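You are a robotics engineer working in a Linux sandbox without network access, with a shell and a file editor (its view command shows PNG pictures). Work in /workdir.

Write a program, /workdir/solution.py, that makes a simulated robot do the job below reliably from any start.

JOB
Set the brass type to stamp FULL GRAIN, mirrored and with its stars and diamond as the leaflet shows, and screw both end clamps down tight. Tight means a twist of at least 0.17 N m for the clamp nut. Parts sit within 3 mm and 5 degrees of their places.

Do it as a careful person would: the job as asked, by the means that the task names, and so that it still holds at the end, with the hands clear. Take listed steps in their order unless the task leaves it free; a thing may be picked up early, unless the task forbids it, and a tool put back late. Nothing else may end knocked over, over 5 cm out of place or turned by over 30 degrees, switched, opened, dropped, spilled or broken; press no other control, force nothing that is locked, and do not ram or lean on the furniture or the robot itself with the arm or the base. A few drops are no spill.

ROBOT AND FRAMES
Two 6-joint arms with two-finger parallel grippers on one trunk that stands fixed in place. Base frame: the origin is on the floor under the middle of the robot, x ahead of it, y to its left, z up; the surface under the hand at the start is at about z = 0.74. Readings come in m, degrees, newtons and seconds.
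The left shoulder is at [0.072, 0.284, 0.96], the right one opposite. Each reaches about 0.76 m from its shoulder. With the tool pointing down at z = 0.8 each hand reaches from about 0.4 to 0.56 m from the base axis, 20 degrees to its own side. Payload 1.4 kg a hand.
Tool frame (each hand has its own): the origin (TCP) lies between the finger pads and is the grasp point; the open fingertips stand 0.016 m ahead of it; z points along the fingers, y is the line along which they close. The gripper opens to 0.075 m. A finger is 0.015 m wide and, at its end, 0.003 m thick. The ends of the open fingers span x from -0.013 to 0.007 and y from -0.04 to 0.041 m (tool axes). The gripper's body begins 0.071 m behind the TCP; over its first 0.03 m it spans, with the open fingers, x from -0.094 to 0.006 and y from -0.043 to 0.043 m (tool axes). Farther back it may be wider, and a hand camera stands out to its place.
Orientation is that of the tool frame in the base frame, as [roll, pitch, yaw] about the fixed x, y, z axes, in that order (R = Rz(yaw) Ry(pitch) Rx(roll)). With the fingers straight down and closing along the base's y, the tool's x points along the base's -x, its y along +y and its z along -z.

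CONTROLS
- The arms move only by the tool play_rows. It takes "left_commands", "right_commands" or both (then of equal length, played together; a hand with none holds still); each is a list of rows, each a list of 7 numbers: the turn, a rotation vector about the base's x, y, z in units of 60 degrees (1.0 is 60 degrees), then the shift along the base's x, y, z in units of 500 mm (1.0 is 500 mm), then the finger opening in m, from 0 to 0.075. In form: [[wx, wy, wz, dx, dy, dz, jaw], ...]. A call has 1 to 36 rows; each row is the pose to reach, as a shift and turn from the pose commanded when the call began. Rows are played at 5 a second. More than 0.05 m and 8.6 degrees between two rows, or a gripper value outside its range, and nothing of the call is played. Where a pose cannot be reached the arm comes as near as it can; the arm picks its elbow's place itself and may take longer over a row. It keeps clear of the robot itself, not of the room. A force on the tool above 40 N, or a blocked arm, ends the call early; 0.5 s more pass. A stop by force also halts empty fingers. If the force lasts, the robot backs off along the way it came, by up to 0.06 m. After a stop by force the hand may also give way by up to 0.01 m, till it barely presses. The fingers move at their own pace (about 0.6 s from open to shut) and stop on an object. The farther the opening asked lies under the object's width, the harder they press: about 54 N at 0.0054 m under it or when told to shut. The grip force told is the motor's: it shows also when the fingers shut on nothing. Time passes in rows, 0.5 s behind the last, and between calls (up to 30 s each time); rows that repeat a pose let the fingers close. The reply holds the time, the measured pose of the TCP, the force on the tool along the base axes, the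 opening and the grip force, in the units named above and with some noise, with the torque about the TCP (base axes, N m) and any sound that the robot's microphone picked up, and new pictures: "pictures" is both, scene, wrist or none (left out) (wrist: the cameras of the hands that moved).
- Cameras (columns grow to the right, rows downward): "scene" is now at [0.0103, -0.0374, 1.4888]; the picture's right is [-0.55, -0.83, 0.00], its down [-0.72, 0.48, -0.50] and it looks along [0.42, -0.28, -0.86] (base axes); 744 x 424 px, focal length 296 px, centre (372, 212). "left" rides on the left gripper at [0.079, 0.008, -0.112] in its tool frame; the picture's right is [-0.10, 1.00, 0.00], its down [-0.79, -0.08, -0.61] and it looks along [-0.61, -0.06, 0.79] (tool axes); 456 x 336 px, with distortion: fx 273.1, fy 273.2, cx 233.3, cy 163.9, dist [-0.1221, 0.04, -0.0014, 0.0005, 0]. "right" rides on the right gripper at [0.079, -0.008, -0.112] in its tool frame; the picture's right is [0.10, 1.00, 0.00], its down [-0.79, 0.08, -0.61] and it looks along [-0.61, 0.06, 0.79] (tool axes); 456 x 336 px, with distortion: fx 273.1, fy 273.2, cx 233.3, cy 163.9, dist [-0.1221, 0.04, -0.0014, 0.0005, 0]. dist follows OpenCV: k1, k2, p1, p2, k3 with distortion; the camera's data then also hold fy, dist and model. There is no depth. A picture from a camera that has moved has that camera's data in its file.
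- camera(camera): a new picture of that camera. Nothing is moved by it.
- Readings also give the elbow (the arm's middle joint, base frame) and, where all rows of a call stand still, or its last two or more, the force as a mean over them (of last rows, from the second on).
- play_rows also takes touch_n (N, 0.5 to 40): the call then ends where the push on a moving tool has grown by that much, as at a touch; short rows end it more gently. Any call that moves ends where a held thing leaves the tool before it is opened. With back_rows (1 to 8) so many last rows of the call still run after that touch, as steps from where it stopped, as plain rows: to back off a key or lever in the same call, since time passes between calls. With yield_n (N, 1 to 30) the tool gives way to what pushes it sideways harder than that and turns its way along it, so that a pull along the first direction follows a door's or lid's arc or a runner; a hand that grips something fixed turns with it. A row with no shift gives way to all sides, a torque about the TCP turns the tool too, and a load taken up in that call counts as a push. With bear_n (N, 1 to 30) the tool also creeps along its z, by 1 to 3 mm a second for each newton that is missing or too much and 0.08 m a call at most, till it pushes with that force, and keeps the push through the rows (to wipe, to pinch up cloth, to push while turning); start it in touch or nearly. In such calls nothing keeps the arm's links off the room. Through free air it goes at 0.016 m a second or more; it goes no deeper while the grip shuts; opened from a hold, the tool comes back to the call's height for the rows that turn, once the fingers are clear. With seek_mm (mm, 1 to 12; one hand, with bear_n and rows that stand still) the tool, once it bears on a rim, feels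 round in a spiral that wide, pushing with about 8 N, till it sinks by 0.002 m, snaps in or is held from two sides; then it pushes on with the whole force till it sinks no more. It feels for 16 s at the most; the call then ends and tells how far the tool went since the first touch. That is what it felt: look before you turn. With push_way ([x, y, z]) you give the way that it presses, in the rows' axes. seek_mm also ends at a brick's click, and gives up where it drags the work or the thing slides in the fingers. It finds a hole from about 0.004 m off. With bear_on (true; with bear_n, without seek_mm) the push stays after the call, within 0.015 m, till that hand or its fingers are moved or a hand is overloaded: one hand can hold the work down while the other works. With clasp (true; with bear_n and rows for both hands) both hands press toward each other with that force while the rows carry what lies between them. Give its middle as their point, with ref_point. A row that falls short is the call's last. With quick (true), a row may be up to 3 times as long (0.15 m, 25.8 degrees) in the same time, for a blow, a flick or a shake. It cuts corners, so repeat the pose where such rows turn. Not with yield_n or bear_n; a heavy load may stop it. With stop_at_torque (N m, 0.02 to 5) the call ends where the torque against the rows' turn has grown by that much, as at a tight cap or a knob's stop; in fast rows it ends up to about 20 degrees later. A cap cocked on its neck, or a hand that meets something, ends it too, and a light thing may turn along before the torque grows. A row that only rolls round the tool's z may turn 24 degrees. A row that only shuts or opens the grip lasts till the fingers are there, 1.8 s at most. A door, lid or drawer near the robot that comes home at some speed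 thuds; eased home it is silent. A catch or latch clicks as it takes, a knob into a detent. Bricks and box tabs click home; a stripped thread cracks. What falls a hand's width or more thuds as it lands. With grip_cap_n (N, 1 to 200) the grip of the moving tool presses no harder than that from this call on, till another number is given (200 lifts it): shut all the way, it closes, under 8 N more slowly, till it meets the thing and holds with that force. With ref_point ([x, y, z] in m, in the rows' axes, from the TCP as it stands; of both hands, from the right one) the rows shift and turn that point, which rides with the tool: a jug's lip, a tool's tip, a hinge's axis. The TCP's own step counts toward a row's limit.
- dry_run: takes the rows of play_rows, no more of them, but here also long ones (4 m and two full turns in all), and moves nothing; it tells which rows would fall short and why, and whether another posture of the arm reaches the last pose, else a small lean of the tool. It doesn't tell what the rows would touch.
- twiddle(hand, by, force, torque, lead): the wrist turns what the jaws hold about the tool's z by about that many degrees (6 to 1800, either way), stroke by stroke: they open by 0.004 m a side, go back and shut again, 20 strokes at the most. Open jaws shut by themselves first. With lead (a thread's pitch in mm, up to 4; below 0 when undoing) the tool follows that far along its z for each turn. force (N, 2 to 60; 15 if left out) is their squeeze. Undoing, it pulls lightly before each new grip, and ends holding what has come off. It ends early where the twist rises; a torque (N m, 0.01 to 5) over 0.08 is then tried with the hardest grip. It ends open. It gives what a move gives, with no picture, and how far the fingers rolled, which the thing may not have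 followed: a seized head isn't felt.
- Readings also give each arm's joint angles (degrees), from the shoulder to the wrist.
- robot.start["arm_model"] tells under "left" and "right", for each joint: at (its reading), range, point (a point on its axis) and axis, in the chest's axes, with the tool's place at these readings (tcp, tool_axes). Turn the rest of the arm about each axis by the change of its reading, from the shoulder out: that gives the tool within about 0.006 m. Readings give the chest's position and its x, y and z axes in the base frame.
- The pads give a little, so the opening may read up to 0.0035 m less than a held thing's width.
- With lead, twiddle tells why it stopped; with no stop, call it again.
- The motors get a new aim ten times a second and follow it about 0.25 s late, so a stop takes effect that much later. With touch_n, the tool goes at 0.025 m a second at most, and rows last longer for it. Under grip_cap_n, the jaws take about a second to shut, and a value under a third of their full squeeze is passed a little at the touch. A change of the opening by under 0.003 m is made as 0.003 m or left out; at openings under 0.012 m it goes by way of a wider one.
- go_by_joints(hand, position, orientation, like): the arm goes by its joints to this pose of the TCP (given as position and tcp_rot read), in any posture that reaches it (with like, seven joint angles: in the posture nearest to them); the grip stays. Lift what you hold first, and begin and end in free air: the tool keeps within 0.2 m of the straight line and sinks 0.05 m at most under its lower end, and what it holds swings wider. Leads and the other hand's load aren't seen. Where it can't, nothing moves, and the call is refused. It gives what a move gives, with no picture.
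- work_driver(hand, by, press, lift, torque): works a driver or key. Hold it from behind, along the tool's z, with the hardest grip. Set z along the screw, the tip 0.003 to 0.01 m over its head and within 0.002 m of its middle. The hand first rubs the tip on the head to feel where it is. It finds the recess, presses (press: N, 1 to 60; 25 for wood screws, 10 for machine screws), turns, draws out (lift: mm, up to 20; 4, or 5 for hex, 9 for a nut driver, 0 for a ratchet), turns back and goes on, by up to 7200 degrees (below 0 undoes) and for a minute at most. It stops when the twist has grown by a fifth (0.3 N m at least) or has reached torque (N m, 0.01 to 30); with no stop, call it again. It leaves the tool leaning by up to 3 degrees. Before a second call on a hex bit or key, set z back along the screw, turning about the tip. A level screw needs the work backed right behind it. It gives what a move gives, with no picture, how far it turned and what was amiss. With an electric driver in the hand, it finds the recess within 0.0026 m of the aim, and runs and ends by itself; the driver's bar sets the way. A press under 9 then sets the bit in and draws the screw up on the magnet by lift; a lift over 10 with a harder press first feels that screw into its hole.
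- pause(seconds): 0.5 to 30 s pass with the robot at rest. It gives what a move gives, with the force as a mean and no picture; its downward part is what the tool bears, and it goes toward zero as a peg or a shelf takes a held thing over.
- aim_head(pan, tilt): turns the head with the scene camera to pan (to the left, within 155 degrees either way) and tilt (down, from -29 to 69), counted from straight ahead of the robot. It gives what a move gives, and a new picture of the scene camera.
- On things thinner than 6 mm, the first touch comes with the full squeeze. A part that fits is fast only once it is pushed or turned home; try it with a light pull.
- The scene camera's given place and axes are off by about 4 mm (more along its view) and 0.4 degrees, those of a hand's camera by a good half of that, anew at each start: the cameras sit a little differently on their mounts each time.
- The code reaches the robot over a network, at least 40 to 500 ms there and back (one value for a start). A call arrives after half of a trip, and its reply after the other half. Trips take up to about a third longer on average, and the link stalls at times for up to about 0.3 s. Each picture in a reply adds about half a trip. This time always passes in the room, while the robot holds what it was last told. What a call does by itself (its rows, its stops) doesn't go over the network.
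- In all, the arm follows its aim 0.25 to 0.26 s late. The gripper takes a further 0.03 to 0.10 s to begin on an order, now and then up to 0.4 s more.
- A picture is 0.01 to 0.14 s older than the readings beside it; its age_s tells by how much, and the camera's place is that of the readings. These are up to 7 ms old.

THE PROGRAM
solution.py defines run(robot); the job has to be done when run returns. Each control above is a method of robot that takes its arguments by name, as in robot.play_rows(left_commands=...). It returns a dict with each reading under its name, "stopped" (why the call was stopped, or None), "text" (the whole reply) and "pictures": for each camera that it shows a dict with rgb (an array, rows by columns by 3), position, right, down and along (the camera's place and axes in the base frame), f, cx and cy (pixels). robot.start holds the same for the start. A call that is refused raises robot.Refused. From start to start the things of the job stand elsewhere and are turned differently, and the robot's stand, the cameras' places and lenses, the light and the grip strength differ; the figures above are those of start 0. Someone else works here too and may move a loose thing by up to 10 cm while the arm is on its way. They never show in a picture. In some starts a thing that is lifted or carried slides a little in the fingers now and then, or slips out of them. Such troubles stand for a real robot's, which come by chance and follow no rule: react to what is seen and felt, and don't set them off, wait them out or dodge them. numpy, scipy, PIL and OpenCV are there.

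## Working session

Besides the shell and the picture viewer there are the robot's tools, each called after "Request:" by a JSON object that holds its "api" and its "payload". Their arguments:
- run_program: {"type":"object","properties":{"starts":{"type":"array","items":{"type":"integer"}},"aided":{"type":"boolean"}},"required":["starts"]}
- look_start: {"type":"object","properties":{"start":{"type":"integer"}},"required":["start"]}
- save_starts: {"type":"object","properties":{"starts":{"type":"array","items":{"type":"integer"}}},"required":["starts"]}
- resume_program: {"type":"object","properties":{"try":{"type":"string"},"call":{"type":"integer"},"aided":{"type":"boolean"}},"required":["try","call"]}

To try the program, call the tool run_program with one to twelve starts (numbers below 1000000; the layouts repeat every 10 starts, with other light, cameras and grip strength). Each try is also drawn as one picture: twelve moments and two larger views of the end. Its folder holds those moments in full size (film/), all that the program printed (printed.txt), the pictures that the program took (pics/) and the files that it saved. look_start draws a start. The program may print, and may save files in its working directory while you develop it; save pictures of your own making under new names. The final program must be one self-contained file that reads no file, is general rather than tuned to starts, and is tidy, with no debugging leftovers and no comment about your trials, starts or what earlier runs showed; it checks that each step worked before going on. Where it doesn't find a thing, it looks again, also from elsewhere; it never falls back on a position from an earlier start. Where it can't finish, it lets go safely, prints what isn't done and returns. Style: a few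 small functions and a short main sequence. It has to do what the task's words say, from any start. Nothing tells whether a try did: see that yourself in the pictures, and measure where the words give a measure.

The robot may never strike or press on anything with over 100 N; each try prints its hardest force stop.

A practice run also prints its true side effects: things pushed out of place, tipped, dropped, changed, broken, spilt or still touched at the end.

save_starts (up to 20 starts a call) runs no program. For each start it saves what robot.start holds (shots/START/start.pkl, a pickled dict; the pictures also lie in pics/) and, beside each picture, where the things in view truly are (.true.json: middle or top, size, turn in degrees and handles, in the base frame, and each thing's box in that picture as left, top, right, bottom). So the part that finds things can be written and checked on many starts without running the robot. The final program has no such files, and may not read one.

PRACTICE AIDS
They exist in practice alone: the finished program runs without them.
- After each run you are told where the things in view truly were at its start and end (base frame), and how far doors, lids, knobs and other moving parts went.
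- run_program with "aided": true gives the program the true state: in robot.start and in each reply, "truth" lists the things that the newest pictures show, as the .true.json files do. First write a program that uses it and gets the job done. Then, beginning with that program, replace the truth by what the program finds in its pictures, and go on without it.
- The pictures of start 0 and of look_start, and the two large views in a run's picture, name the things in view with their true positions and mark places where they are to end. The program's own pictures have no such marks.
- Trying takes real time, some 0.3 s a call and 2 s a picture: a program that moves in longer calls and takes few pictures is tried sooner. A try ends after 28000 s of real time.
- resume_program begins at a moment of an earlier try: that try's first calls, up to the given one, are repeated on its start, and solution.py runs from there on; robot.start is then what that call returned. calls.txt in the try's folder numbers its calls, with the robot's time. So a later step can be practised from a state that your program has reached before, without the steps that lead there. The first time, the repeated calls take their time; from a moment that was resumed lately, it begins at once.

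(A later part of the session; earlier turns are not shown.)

```bash
cd /workdir && ls && wc -l src/* && cat mk.sh && cat src/a_base.py
```

```text
__pycache__
body.py
cal0.py
cal1.py
cal2.py
cal3.py
dev.py
ds
dump.py
ed.py
geo1.py
geo2.py
gl1.py
gl2.py
glyphs.pkl
hp.pkl
kin.py
lg.sh
lib0.py
mk.sh
mont.py
old
out.txt
ov.sh
pics
replay.py
rp
runs
runs_005_start12.pkl
runs_005_start5.pkl
seg0.py
shots
solution.py
src
start0
t0.py
t1.py
t10.py
t11.py
t12.py
t13.py
t14.py
t15.py
t16.py
t17.py
t18.py
t19.py
t2.py
t20.py
t21.py
t22.py
t23.py
t24.py
t25.py
t26.py
t27.py
t28.py
t29.py
t3.py
t30.py
t4.py
t5.py
t6.py
t7.py
t8.py
t9.py
v
vis0.py
zoom.py
  130 src/a_base.py
  162 src/b_shapes.py
  239 src/c_see.py
   83 src/d_arm.py
   61 src/e_find.py
  174 src/f_bench.py
   73 src/f_fallen.py
  153 src/g_move.py
  151 src/h_plan.py
  326 src/i_job.py
   32 src/x_exp.py
   18 src/x_nut.py
   17 src/x_settle.py
   59 src/x_survey.py
   99 src/z_dev.py
 1777 total
#!/bin/bash
# [STOP=n] mk.sh [run checkpoint] : builds the practice version of solution.py
cd /workdir/src; cat a_base.py b_shapes.py c_see.py d_arm.py e_find.py f_bench.py f_fallen.py g_move.py h_plan.py i_job.py z_dev.py > ../solution.py
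if [ -n "$1" ]; then echo "RESUME = ('$1', '$2')" >> ../solution.py; grep "CHECKPOINT $2\$" ../runs/$1/out.txt; fi
if [ -n "$STOP" ]; then echo "STOP = $STOP" >> ../solution.py; fi
if [ -n "$EXP" ]; then cat $EXP >> ../solution.py; fi
python3 -m py_compile ../solution.py
"""Sets FULL GRAIN in the type holder and screws both end clamps down.

Lengths are in mm and angles in degrees; poses are 4 x 4 matrices. The arms' readings are some
degrees off, so a Kalman filter learns their errors, together with the places of the things, from
the edges that the hand cameras see. Every grasp is planned against a model of the table.
"""
import functools
import itertools
from collections import namedtuple

import cv2
import numpy as np
from numpy.linalg import inv, norm
from scipy.ndimage import find_objects, label
from scipy.spatial import ConvexHull
from scipy.spatial.transform import Rotation

TABLE_Z = 740.0


class Trouble(Exception):
    """A step did not work out, and may be tried again."""


class Hopeless(Exception):
    """The job cannot be finished."""


# ---------------------------------------------------------------- poses

def pose(xyz=(0, 0, 0), turn=(0, 0, 0)):
    """The pose with this position and this rotation vector."""
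    m = np.eye(4)
    m[:3, :3] = cv2.Rodrigues(np.radians(np.array(turn, float)))[0]
    m[:3, 3] = xyz
    return m


def six(m):
    """Position and rotation vector of a pose."""
    return np.r_[m[:3, 3], Rotation.from_matrix(m[:3, :3]).as_rotvec(degrees=True)]


def spin(axis, angle):
    """The turn about the x, y or z axis (0, 1, 2), for one angle or for many."""
    a = np.radians(angle)
    m = np.tile(np.eye(4), np.shape(a) + (1, 1))
    i, j = (axis + 1) % 3, (axis + 2) % 3
    m[..., i, i] = m[..., j, j] = np.cos(a)
    m[..., j, i], m[..., i, j] = np.sin(a), -np.sin(a)
    return m


def shift(x=0.0, y=0.0, z=0.0):
    m = np.eye(4)
    m[:3, 3] = x, y, z
    return m


def nudged(m, change):
    """The pose shifted, and turned about its own origin, along the outer axes."""
    out = pose(turn=change[3:]) @ m
    out[:3, 3] = m[:3, 3] + change[:3]
    return out


def between(a, b):
    """The change that nudges pose a to pose b."""
    return np.r_[b[:3, 3] - a[:3, 3], six(b @ inv(a))[3:]]


def apply(m, points):
    return points @ np.swapaxes(m[..., :3, :3], -1, -2) + (m[:3, 3] if m.ndim == 2 else m[..., None, :3, 3])


def heading(m):
    return np.degrees(np.arctan2(m[1, 0], m[0, 0]))


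def tilt(m):
    return np.degrees(np.arccos(np.clip(m[2, 2], -1, 1)))


def far(point, others):
    return all(norm(point - other) > 18 for other in others)


def unit(v):
    return v / (norm(v, axis=-1, keepdims=True) + 1e-12)


# ---------------------------------------------------------------- kinematics

DOWN = spin(1, 180)
AXES = 2, 1, 1, 1, 2, 0
LINKS = [shift(20), shift(z=264) @ spin(1, -90), shift(245, 0, 60), shift(74.1), shift(),
         spin(1, 90) @ shift(44, 0, 166.2)]
LOWEST, HIGHEST = np.array([[-120, -60, 32, -86, -80, -115], [120, 115, 165, 86, 80, 115.0]])


def chain(root, q):
    """The frames of the six joints and, last, that of the tool."""
    frames = [root]
    for k in range(6):
        frames.append(frames[-1] @ spin(AXES[k], q[..., k]) @ LINKS[k])
    return frames


def joints(root, tool):
    """The joint angles for one or many poses of the tool; the elbow is under 15 if out of reach."""
    tool = inv(root) @ tool
    wrist = tool[..., :3, 3] - 44 * tool[..., :3, 0] - 166.2 * tool[..., :3, 2]
    yaw = np.degrees(np.arctan2(wrist[..., 1], wrist[..., 0]))
    hand = spin(2, -yaw) @ tool
    side, pitch = np.arcsin(hand[..., 1, 2]), np.arctan2(-hand[..., 2, 2], hand[..., 0, 2])
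    out = np.hypot(wrist[..., 0], wrist[..., 1]) - 20 - 74.1 * np.cos(pitch)
    up = wrist[..., 2] + 74.1 * np.sin(pitch)
    upper, fore = 264, np.hypot(245, 60)
    bend = np.arccos(np.clip((out ** 2 + up ** 2 - upper ** 2 - fore ** 2) / (2 * upper * fore), -1, 1))
    lift = np.arctan2(out, up) - np.arctan2(fore * np.sin(bend), upper + fore * np.cos(bend))
    elbow = bend + np.arctan2(60, 245)
    rest = spin(2, -np.degrees(side)) @ spin(1, -np.degrees(pitch)) @ hand
    roll = np.arctan2(rest[..., 2, 1], rest[..., 1, 1])
    return np.stack([yaw, *np.degrees([lift, elbow, pitch - lift - elbow + np.pi / 2, side, roll])], -1)


def leeway(q):
    """How far the joints are from the ends of their useful ranges."""
    return np.minimum(q - LOWEST, HIGHEST - q).min(-1)
```

```bash
cd /workdir && cat src/b_shapes.py src/c_see.py
```

```text
# ---------------------------------------------------------------- shapes

TABLE, DARK, STEEL, FLANK, BRASS, GLYPH, CAP, WOOD, PAPER, UNKNOWN = range(10)
# How each stuff shows in the features of a picture: its cool or warm tint, and whether it is also bright.
LOOKS = np.float32([(0, 0), (1, 0), (.3, 0), (.4, 0), (-1, 0), (-1, 1.5), (.9, 1), (-1, .3), (.8, 0), (0, 0)])
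CONTRAST = np.zeros((10, 10, 3), np.float32)  # Colour weights that rise by about 1 from one stuff to the other.
for (_a, _b), _w in {(BRASS, TABLE): (0, 0, 1), (BRASS, STEEL): (0, 0, 1.6), (BRASS, DARK): (-5, 0, 5),
                     (BRASS, GLYPH): (0, 1, 0), (DARK, TABLE): (1.1, .4, -.5), (DARK, STEEL): (.6, .6, .6),
                     (DARK, CAP): (.4, .4, .4), (TABLE, CAP): (-3, 0, 3.4), (WOOD, TABLE): (0, 0, 1.2),
                     (TABLE, PAPER): (-2.5, 0, 2.5), (BRASS, FLANK): (-2, 0, 3)}.items():
    CONTRAST[_a, _b], CONTRAST[_b, _a] = _w, np.negative(_w)


def prism(outline, low, high):
    return np.array([(x, y, z) for z in (low, high) for x, y in outline], float)


def box(xs, ys, zs):
    return np.array(list(itertools.product(xs, ys, zs)), float)


def ring(x, y, radius, corners=16):
    a = np.arange(corners) * 2 * np.pi / corners
    return np.c_[x + radius * np.cos(a), y + radius * np.sin(a)]


class Shape:
    """Convex solids (corners, stuff), and outlines on their tops (outline, height, stuff inside, outside)."""

    def __init__(self, solids, marks=(), step=2.0):
        self.solids, self.marks = [corners for corners, _ in solids], marks
        self.stuff = np.array([stuff for _, stuff in solids])
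        self.corners = np.vstack(self.solids)
        self.middle = (self.corners.min(0) + self.corners.max(0)) / 2
        self.radius = norm(self.corners - self.middle, axis=1).max()
        hulls = [ConvexHull(corners) for corners in self.solids]
        faces = [np.unique(hull.equations.round(5), axis=0) for hull in hulls]
        self.planes = np.array([np.resize(f, (max(map(len, faces)), 4)) for f in faces])
        lines = [(*line, k, self.stuff[k], -1) for k, hull in enumerate(hulls) for line in self.creases(hull)]
        for outline, z, inner, outer in marks:
            way = np.sign(cv2.contourArea(np.float32(outline), True))
            corners = np.c_[outline, np.full(len(outline), z)]
            for a, b in zip(corners, np.roll(corners, -1, 0)):
                out = unit(np.cross(b - a, (0, 0, way)))
                lines.append((a, b, out * 1e-6 + (0, 0, 1), out * 1e-6 - (0, 0, 1), -1, inner, outer))
        samples = [(a + (b - a) * (k + .5) / n, unit(b - a), *rest) for a, b, *rest in lines
                   for n in [max(1, int(norm(b - a) / step))] for k in range(n)]
        self.at, self.along, self.face1, self.face2, self.owner, self.inner, self.outer = map(np.array, zip(*samples))

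    @staticmethod
    def creases(hull):
        for k, (facet, others) in enumerate(zip(hull.simplices, hull.neighbors)):
            for opposite, other in enumerate(others):
                one, two = hull.equations[[k, other], :3]
                if other > k and one @ two < 0.999:
                    yield *hull.points[np.delete(facet, opposite)], one, two

    def hits(self, eye, rays):
        """For each ray and solid, at how many ray lengths the ray enters it."""
        slope = (rays @ self.planes[..., :3].reshape(-1, 3).T).reshape(len(rays), *self.planes.shape[:2])
        steps = -(self.planes[..., :3] @ eye + self.planes[..., 3]) / (slope + 1e-12)
        enter, leave = np.where(slope < 0, steps, -np.inf).max(2), np.where(slope < 0, np.inf, steps).min(2)
        return np.where((enter < leave) & (enter > 0), enter, np.inf)

    def laid(self, up):
        """The pose in which it lies on the table, over the origin, with this direction of its own upward."""
        turn = spin(1, -np.degrees(np.arctan2(np.hypot(*up[:2]), up[2]))) @ spin(2, -np.degrees(np.arctan2(up[1], up[0])))
        return shift(*-apply(turn, self.middle)[:2], TABLE_Z - apply(turn, self.corners)[:, 2].min()) @ turn

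    def resting(self, place):
        """The pose in which it lies on the face that is lowest at this pose."""
        ups = -ConvexHull(self.corners).equations[:, :3].round(6) + 0.0
        return self.laid(ups[np.argmax(ups @ place[2, :3])])

    def distance(self, points):
        """About how far the points lie outside the shape."""
        return (points @ self.planes[..., :3].reshape(-1, 3).T + self.planes[..., 3].ravel()).reshape(
            len(points), *self.planes.shape[:2]).max(2).min(1)


# Width of each type, and its sign as it prints (outlines in 0.096 mm, holes after a bar).
TYPES = {
    'star': (12, '0,54 12,21 47,27 24,0 47,-27 12,-21 0,-54 -12,-21 -47,-27 -24,0 -47,27 -12,21'),
    'diamond': (9, '0,52 33,0 0,-52 -33,0'),
    'F': (13, '-52,-70 -52,70 52,70 52,47 -23,47 -23,4 50,4 50,-19 -23,-19 -23,-70'),
    'U': (14, '-61,70 -32,70 -32,-16 -24,-40 0,-49 24,-40 32,-16 32,70 61,70 61,-17 53,-47 32,-66 0,-72 '
              '-32,-66 -53,-47 -61,-17'),
    'L': (13, '-52,70 -23,70 -23,-47 52,-47 52,-70 -52,-70'),
    'G': (15, '64,34 48,60 4,72 -35,64 -60,39 -68,0 -60,-39 -35,-64 4,-72 40,-66 68,-48 68,4 6,4 6,-18 42,-18 '
              '42,-37 4,-49 -28,-36 -39,0 -28,36 4,49 27,43 38,27'),
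    'R': (16, '-64,-70 -64,70 10,70 37,65 54,49 59,27 52,3 27,-12 64,-70 31,-70 -1,-16 -35,-16 -35,-70|'
              '-35,6 7,6 24,12 29,26 24,41 6,47 -35,47'),
    'A': (16, '-68,-70 -17,70 17,70 68,-70 39,-70 26,-34 -26,-34 -39,-70|-19,-12 0,48 19,-12'),
    'I': (8, '-15,-70 -15,70 15,70 15,-70'),
    'N': (14, '-60,-70 -60,70 -26,70 34,-38 34,70 60,70 60,-70 26,-70 -34,38 -34,-70'),
    'E': (14, '-57,-70 -57,70 53,70 53,47 -28,47 -28,12 47,12 47,-10 -28,-10 -28,-47 57,-47 57,-70'),
    'T': (15, '-60,70 60,70 60,47 15,47 15,-70 -15,-70 -15,47 -60,47'),
    'O': (16, '0,72 37,64 61,39 70,0 61,-39 37,-64 0,-72 -37,-64 -61,-39 -70,0 -61,39 -37,64|'
              '0,49 30,36 40,0 30,-36 0,-49 -30,-36 -40,0 -30,36')}
TEXT = ['star', *'FULL', 'diamond', *'GRAIN', 'star']
TYPE_HEIGHT, SHOULDER = 23.0, 21.3
BASE_TOP, FLOOR, WALL_TOP, CHANNEL_END, STUD, STUD_TOP = 12.0, 34.0, 42.0, 79.3, 118.0, 33.5
FOOT, HOLE, THREAD_TOP, SLIDE = 6.0, 13.0, 24.0, 11.0
PAD_FRONT, PAD_BACK, TIP = 7.0, -3.5, 16.0


def glyph(name):
    """The mirrored outlines of a sign, as seen on its type from above."""
    return [np.array([p.split(',') for p in loop.split()], float) * (-.096, .096) for loop in TYPES[name][1].split('|')]


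def type_shape(name):
    half = TYPES[name][0] / 2
    return Shape([(box((-half, half), (-10, 10), (0, SHOULDER)), BRASS)],
                 [(loop, TYPE_HEIGHT, *((BRASS, GLYPH) if k else (GLYPH, BRASS))) for k, loop in enumerate(glyph(name))])


def holder_shape():
    solids = [(box((-137.7, 137.7), (-29.7, 29.7), (0, BASE_TOP)), DARK)]
    for ys, top in ((-10.5, 10.5), FLOOR), ((-16.4, -10.5), WALL_TOP), ((10.5, 16.4), WALL_TOP):
        solids += [(box((-CHANNEL_END, CHANNEL_END), ys, zs), stuff)
                   for zs, stuff in (((BASE_TOP, top - .2), FLANK), ((top - .2, top), STEEL))]
    solids += [(prism(ring(x, 0, 3, 10), BASE_TOP, STUD_TOP), STEEL) for x in (-STUD, STUD)]
    return Shape(solids, [(ring(x, y, 3.5, 8), BASE_TOP + 1, STEEL, DARK) for x in (-68, 68) for y in (-24, 24)], step=3)


def finger_solids(side, opening):
    """A finger in the tool frame: its pointed end and its thick root."""
    levels = [(TIP, PAD_BACK, 0, 2.85), (-11, -28.3, .3, 7.6), (-60, -107, 5.5, 28)]
    rings = [box((PAD_FRONT, back), side * (opening / 2 + np.array(ys)), (z,)) for z, back, *ys in levels]
    return [np.vstack(rings[:2]), np.vstack(rings[1:])]


def fingers(opening):
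    return Shape([pair for side in (1, -1) for pair in zip(finger_solids(side, opening), (DARK, UNKNOWN))], step=1.5)


@functools.cache
def hand_points(shut, opened):
    """Points all over the hand, with the room that its fingers sweep between two openings."""
    points = [(x, side * y, z) for z in (16, 14, 12, 9, 6, 3, 0, -4, -8, -13, -19, -26, -35, -46) for side in (1, -1)
              for back, thick in [[np.interp(z, (-46, -11, TIP), ends) for ends in ((-85, -28.3, PAD_BACK), (22, 7.6, 2.85))]]
              for x in np.linspace(back, PAD_FRONT, 4 + (16 - z) // 8) for y in np.linspace(shut / 2, opened / 2 + thick, 3)]
    return np.vstack([points, box(np.linspace(-98, 10, 7), np.linspace(-62, 62, 8), (-55, -105)),
                      apply(shift(85, 0, -118) @ spin(1, -38), box((-22, 0, 22), (-26, -9, 9, 26), (-22, -7, 7, 22))),
                      box((20, 35, 50), (-10, 10), [-95]), box((-85, -44, -3), (-40, 0, 40), (-170, -240))])


SHAPES = {name: type_shape(name) for name in TYPES}
SHAPES['holder'] = holder_shape()
SHAPES['clamp'] = Shape([(box((-25, -21), (-11, 11), (FOOT, 34)), DARK), (box((-25, 25), (-11, 11), (0, FOOT)), DARK)])
SHAPES['nut'] = Shape([(prism(ring(0, 0, 12.2), 10, 22), STEEL), (prism(ring(0, 0, 6), 0, 10), STEEL)],
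                      [(ring(0, 0, 11.8), 22, CAP, TABLE), (ring(0, 0, 3.3, 24), 22, DARK, CAP)])

SHAPES['board'] = Shape([(box((-82, 82), (-85, 85), (0, 13)), WOOD), (box((-73, 73), (-76, 76), (13, 32)), UNKNOWN)], step=5)
SHAPES['leaflet'] = Shape([(apply(spin(0, -32), box((-212, 212), (0, 3), (z, z + 24))), PAPER if z < 80 else UNKNOWN)
                           for z in range(0, 310, 24)], step=10)
SHAPES['chest'] = Shape([(box((-150, 151), (-420, 420), (0, 153)), UNKNOWN)], step=500)
SHAPES['surroundings'] = Shape([(box(*sides), UNKNOWN) for sides in (
    ((-900, -385), (-120, 130), (0, 80)), ((-900, -385), (130, 600), (0, 255)), ((570, 900), (-600, 600), (0, 255)))], step=500)
PARTS = TEXT + ['clamp', 'nut'] * 2
PERIOD = dict.fromkeys(SHAPES, 360) | dict.fromkeys(['star', 'diamond', *'INO'], 180) | {'nut': 15}  # Of the symmetry.
# ---------------------------------------------------------------- estimation

class Belief:
    """Mean and covariance of everything that is estimated."""

    def __init__(self):
        self.x, self.cov = np.zeros(0), np.zeros((0, 0))

    def add(self, sigma, mean=0.0):
        known = len(self.x)
        self.x = np.r_[self.x, np.zeros(len(sigma)) + mean]
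        self.cov = np.pad(self.cov, (0, len(sigma)))
        self.cov[known:, known:] = np.diag(np.square(sigma))
        return np.arange(known, len(self.x))

    def forget(self, slots, keep, sigma):
        self.x[slots] *= keep
        self.cov[slots] *= keep
        self.cov[:, slots] *= keep
        self.cov[slots, slots] += (1 - keep ** 2) * np.square(sigma)

    def spread(self, function, slots):
        """For a pose that depends on these slots: its covariance, and the filter's gain for it."""
        centre = function(self.x)
        steps = np.eye(len(self.x))[slots] * 0.01
        slope = np.array([between(centre, function(self.x + step)) for step in steps]).T * 100
        cross = self.cov[:, slots] @ slope.T
        own = slope @ cross[slots] + np.diag(np.square([.08, .08, .2, .1, .1, .1]))
        return own, cross @ inv(own)


class Thing:
    """A thing that lies on the table, sits on another thing (its base), or rides in the tool frame of an arm."""

    def __init__(self, belief, name, place, sigma, shape=None):
        self.belief, self.name, self.shape = belief, name, shape or SHAPES[name]
        self.own, self.seen, self.clarity = belief.add(sigma), None, np.inf
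        self.put(place, sigma)

    def put(self, place, sigma, arm=None, base=None):
        self.belief.forget(self.own, 0, sigma)
        self.guess, self.arm, self.base = place, arm, base
        self.slots = np.r_[self.own, base.own] if base else self.own

    def at(self, x=None):
        place = nudged(self.guess, (self.belief.x if x is None else x)[self.own])
        return self.base.at(x) @ place if self.base else place

    def loosen(self, sigma):
        """Allows for it having shifted by about this much."""
        self.belief.cov[self.own, self.own] += np.square(sigma)


# ---------------------------------------------------------------- pictures

# The share of edges that agree, less a toll for a great change; how many of the sign's agree, less half of all.
Fit = namedtuple('Fit', 'share sign change cov')


def sample(image, pixels):
    flat = np.float32(pixels).reshape(len(pixels), -1, 2)
    found = cv2.remap(image, flat, None, cv2.INTER_CUBIC, borderMode=cv2.BORDER_REPLICATE)
    return found.reshape(pixels.shape[:-1] + image.shape[2:])


def fill(image, outline, value, border=0):
    outline = np.int32(np.round(np.clip(outline, -3e4, 3e4) * 16))
    cv2.fillPoly(image, [outline], value, shift=4)
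    if border:
        cv2.polylines(image, [outline], True, value, int(2 * border), shift=4)


class View:
    """A picture, in linear colours in which the table is white, with the pose of its camera."""

    def __init__(self, belief, picture, eye, slots, arm=None):
        self.belief, self.eye, self.slots, self.arm = belief, eye, slots, arm
        self.focal = np.array([picture['f'], picture.get('fy', picture['f'])])
        self.centre, self.lens = np.array([picture['cx'], picture['cy']]), np.array(picture.get('dist', [0.0] * 5))
        self.colour = (np.float32(picture['rgb']) / 255) ** 2.2
        self.free = np.zeros(self.colour.shape[:2], np.uint8)
        self.free[4:-4, 4:-4] = 1

    def balance(self, pixels):
        """Scales the colours by those of the table, which most of these pixels show."""
        colours = sample(self.colour, pixels[self.shows(pixels)])
        light = colours.sum(1)
        self.colour /= np.median(colours[light >= np.percentile(light, 50)], 0)
        red, green, blue = np.moveaxis(cv2.GaussianBlur(self.colour, (0, 0), .6), -1, 0)
        tint = np.clip(9 * (blue - red) / (red + green + blue + .1), -1, 1)
        shine = np.clip(cv2.dilate(green * (tint < -.9), np.ones((21, 21))), .5, 1)
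        self.features = np.dstack([tint, tint ** 2 * np.clip(3 * green / shine - 1.2, 0, 1.5)])

    def pixels(self, points):
        """Where points of the camera's frame show."""
        x, y = np.moveaxis(points[..., :2] / np.maximum(points[..., 2:], 1), -1, 0)
        k1, k2, p1, p2, _ = self.lens
        r2 = np.minimum(x * x + y * y, 2)
        gain = 1 + k1 * r2 + k2 * r2 * r2
        bent = x * gain + 2 * p1 * x * y + p2 * (r2 + 2 * x * x), y * gain + p1 * (r2 + 2 * y * y) + 2 * p2 * x * y
        return np.stack(bent, -1) * self.focal + self.centre

    def rays(self, pixels):
        flat = cv2.undistortPoints(((pixels - self.centre) / self.focal).reshape(-1, 1, 2), np.eye(3), self.lens)
        return np.c_[flat[:, 0], np.ones(len(flat))]

    def ground(self, pixels, height):
        """Where these pixels lie in the base frame, at this height above the table."""
        eye = self.eye(self.belief.x)
        rays = self.rays(pixels) @ eye[:3, :3].T
        return eye[:3, 3] + rays * (TABLE_Z + height - eye[2, 3]) / np.minimum(rays[:, 2:], -.01)

    def clarity(self, point):
        """How many pixels a millimetre of a level face there takes up, at the least."""
        sight = self.eye(self.belief.x)[:3, 3] - point
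        return self.focal[0] * sight[2] / (sight @ sight)

    def cover(self, bodies, border):
        """Which pixels the bodies (shape, pose) cover, with a border."""
        rows, columns = self.free.shape
        grid = np.mgrid[.5:columns:2, .5:rows:2].T
        mask = np.isfinite(cast(bodies, self.rays(grid))[0]).reshape(grid.shape[:2])
        return cv2.dilate(np.uint8(mask).repeat(2, 0).repeat(2, 1), np.ones((2 * border + 1,) * 2)) > 0

    def shows(self, pixels):
        u, v = np.moveaxis(np.clip(pixels, 0, np.array(self.free.shape[::-1]) - 1).round().astype(int), -1, 0)
        return self.free[v, u] > 0

    def relative(self, thing, x):
        """The pose of a thing in the camera's frame."""
        return inv(self.arm.mount(x) if thing.arm else self.eye(x)) @ thing.at(x)

    def bodies(self, things, skip=None):
        """Shapes and poses of the things in the camera's frame."""
        back, mount = inv(self.eye(self.belief.x)), inv(self.arm.mount(self.belief.x)) if self.arm else None
        return [(thing.shape, (mount if thing.arm else back) @ thing.at())
                for thing in things if thing is not skip and thing.arm in (None, self.arm)]


def cast(bodies, rays):
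    """Depth and stuff of the first of the bodies (shape, pose) that each ray of the camera meets."""
    depth, stuff, ways = np.full(len(rays), np.inf), np.full(len(rays), TABLE), unit(rays)
    for shape, place in bodies:
        middle = apply(place, shape.middle)
        near = np.flatnonzero(middle @ middle - np.maximum(ways @ middle, 0) ** 2 < shape.radius ** 2)
        if not len(near):
            continue
        hits = shape.hits(inv(place)[:3, 3], rays[near] @ place[:3, :3])
        first = hits.min(1) < depth[near]
        depth[near[first]], stuff[near[first]] = hits.min(1)[first], shape.stuff[hits.argmin(1)[first]]
    return depth, stuff


def edges(view, shape, place, others):
    """The edges of a shape that show well: pixels, normals, colour weights, how they move with the pose, which are marks."""
    turn, points = place[:3, :3].T, apply(place, shape.at)
    rim = ((shape.face1 @ turn) * points).sum(1) * ((shape.face2 @ turn) * points).sum(1) < 0
    k = np.flatnonzero(rim & view.shows(view.pixels(points)) & (points[:, 2] > 30))
    points, out = points[k], unit(np.cross(shape.along[k] @ turn, points[k]))
    out *= np.sign((out * ((shape.face1[k] + shape.face2[k]) @ turn)).sum(1, keepdims=True))
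    own = shape.hits(inv(place)[:3, 3], points @ turn.T)
    own[shape.owner[k, None] == np.arange(own.shape[1])] = np.inf
    clear = np.minimum(own.min(1), cast(others, points)[0]) > 1 - 0.7 / points[:, 2]
    depth, beyond = cast([(shape, place)] + others, points + out * points[:, 2:] * 2 / view.focal[0])
    weights = CONTRAST[shape.inner[k], np.where(shape.outer[k] < 0, beyond, shape.outer[k])]
    good = clear & (depth > 1 - 4 / points[:, 2]) & weights.any(1)
    points, out, k = points[good], out[good], k[good]
    pixels = view.pixels(points)
    normals = unit(view.pixels(points + shape.along[k] @ turn * .01) - pixels)[:, ::-1] * (1, -1)
    normals *= np.sign(((view.pixels(points + out * .01) - pixels) * normals).sum(1, keepdims=True))
    moves = [np.eye(3)[i] if i < 3 else np.cross(np.radians(np.eye(3)[i - 3]), points - place[:3, 3]) for i in range(6)]
    moves = np.stack([view.pixels(points + move * .01) - pixels for move in moves], -1) * 100
    return pixels, normals, weights[good], moves, shape.owner[k] < 0


def snap(view, pixels, normals, weights, reach):
    """How far along each normal the edge lies, and how strong it is."""
    steps = np.arange(-reach - 1, reach + 1.01, .5)
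    line = pixels[:, None] + steps[:, None] * normals[:, None]
    aside = normals[:, None, ::-1] * (.6, -.6)
    profile = np.einsum('nsc,nc->ns', sample(view.colour, line + aside) + sample(view.colour, line - aside), weights)
    rise, steps = (profile[:, 4:] + profile[:, 3:-1] - profile[:, 1:-3] - profile[:, :-4]) / 6, steps[2:-2]
    peaks = np.where((rise[:, 1:-1] >= rise[:, :-2]) & (rise[:, 1:-1] >= rise[:, 2:]), rise[:, 1:-1], 0)
    rows, k = np.arange(len(rise)), (peaks * np.exp(-.5 * (steps[1:-1] / reach) ** 2)).argmax(1)
    before, peak, after = (rise[rows, k + i] for i in range(3))
    return steps[k + 1] + np.clip((before - after) / np.minimum(before - 2 * peak + after, -1e-9), -1, 1) / 4, peaks[rows, k]


def rough_fit(view, found, prior, boldness):
    """The change of pose that puts the edges on contrast, by sampling ever more closely."""
    pixels, normals, weights, moves, _ = (a[::max(1, len(a) // 120)] for a in found)
    mean, cov, chance = np.zeros(6), prior * boldness, np.random.default_rng(0)
    for _ in range(9):
        width = np.sqrt(np.einsum('nik,kl,nil->n', moves, cov, moves).mean())
        if width < 1.5:
            break
        gap = np.clip(width / 3, 1.5, 6)
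        soft = cv2.GaussianBlur(np.minimum(view.colour, 1.3), (0, 0), gap / 2)
        tries = chance.multivariate_normal(mean, cov, 500)
        spots = pixels + np.einsum('nik,mk->mni', moves, tries)
        rise = ((sample(soft, spots + gap * normals) - sample(soft, spots - gap * normals)) * weights).sum(2)
        score = np.where(view.shows(spots), np.tanh(rise * 3), .2).mean(1)
        best = tries[np.argsort(-score + .004 * ((tries @ inv(prior)) * tries).sum(1))[:25]]
        mean, cov = best.mean(0), np.cov(best.T) + cov * .1
    return mean


def fine_fit(view, shape, place, prior, others, change):
    """Draws the edges of a shape to those of the picture, beginning with a change of its pose."""
    stiff = np.pad(inv(prior), (0, 1))
    stiff[6, 6] = 0.3 ** -2  # The last unknown is how far light spills over dark edges.
    for reach in (4, 2.5, 2):
        pixels, normals, weights, moves, marks = edges(view, shape, nudged(place, change), others)
        if len(pixels) < 10:
            return Fit(0, 0, change, prior)
        offset, strength = snap(view, pixels, normals, weights, reach)
        slope = np.c_[np.einsum('nik,ni->nk', moves, normals), np.sign(weights.sum(1))]
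        wanted, miss = offset + slope[:, :6] @ change, offset
        for scale in (reach / 2, reach / 3, reach / 4, reach / 4):
            trust = np.clip(strength / .05 - .5, 0, 1) / (1 + (miss / scale) ** 2) / (.12 * max(1, len(miss) / 30))
            cov = inv(stiff + (slope.T * trust) @ slope)
            solved = cov @ (slope.T * trust) @ wanted
            miss = wanted - slope @ solved
        change = solved[:6]
    agree = (strength > .04) & (abs(miss) < 1)
    return Fit(agree.mean() - change @ inv(prior) @ change / 150, np.sum(agree[marks] - .5), change, cov[:6, :6])


def fit(view, shape, place, prior, others):
    """The best fit of a shape to the picture; None if it is hidden."""
    found, fits = edges(view, shape, place, others), []
    if len(found[0]) < 10:
        return None
    for boldness in 1, .2, 2.5, .5, 0:
        start = rough_fit(view, found, prior, boldness)
        fits.append(fine_fit(view, shape, place, prior, others, start))
        if fits[-1].share > .85 or not start.any() and boldness >= 1:
            break
    return max(fits, key=lambda one: one.share)
```

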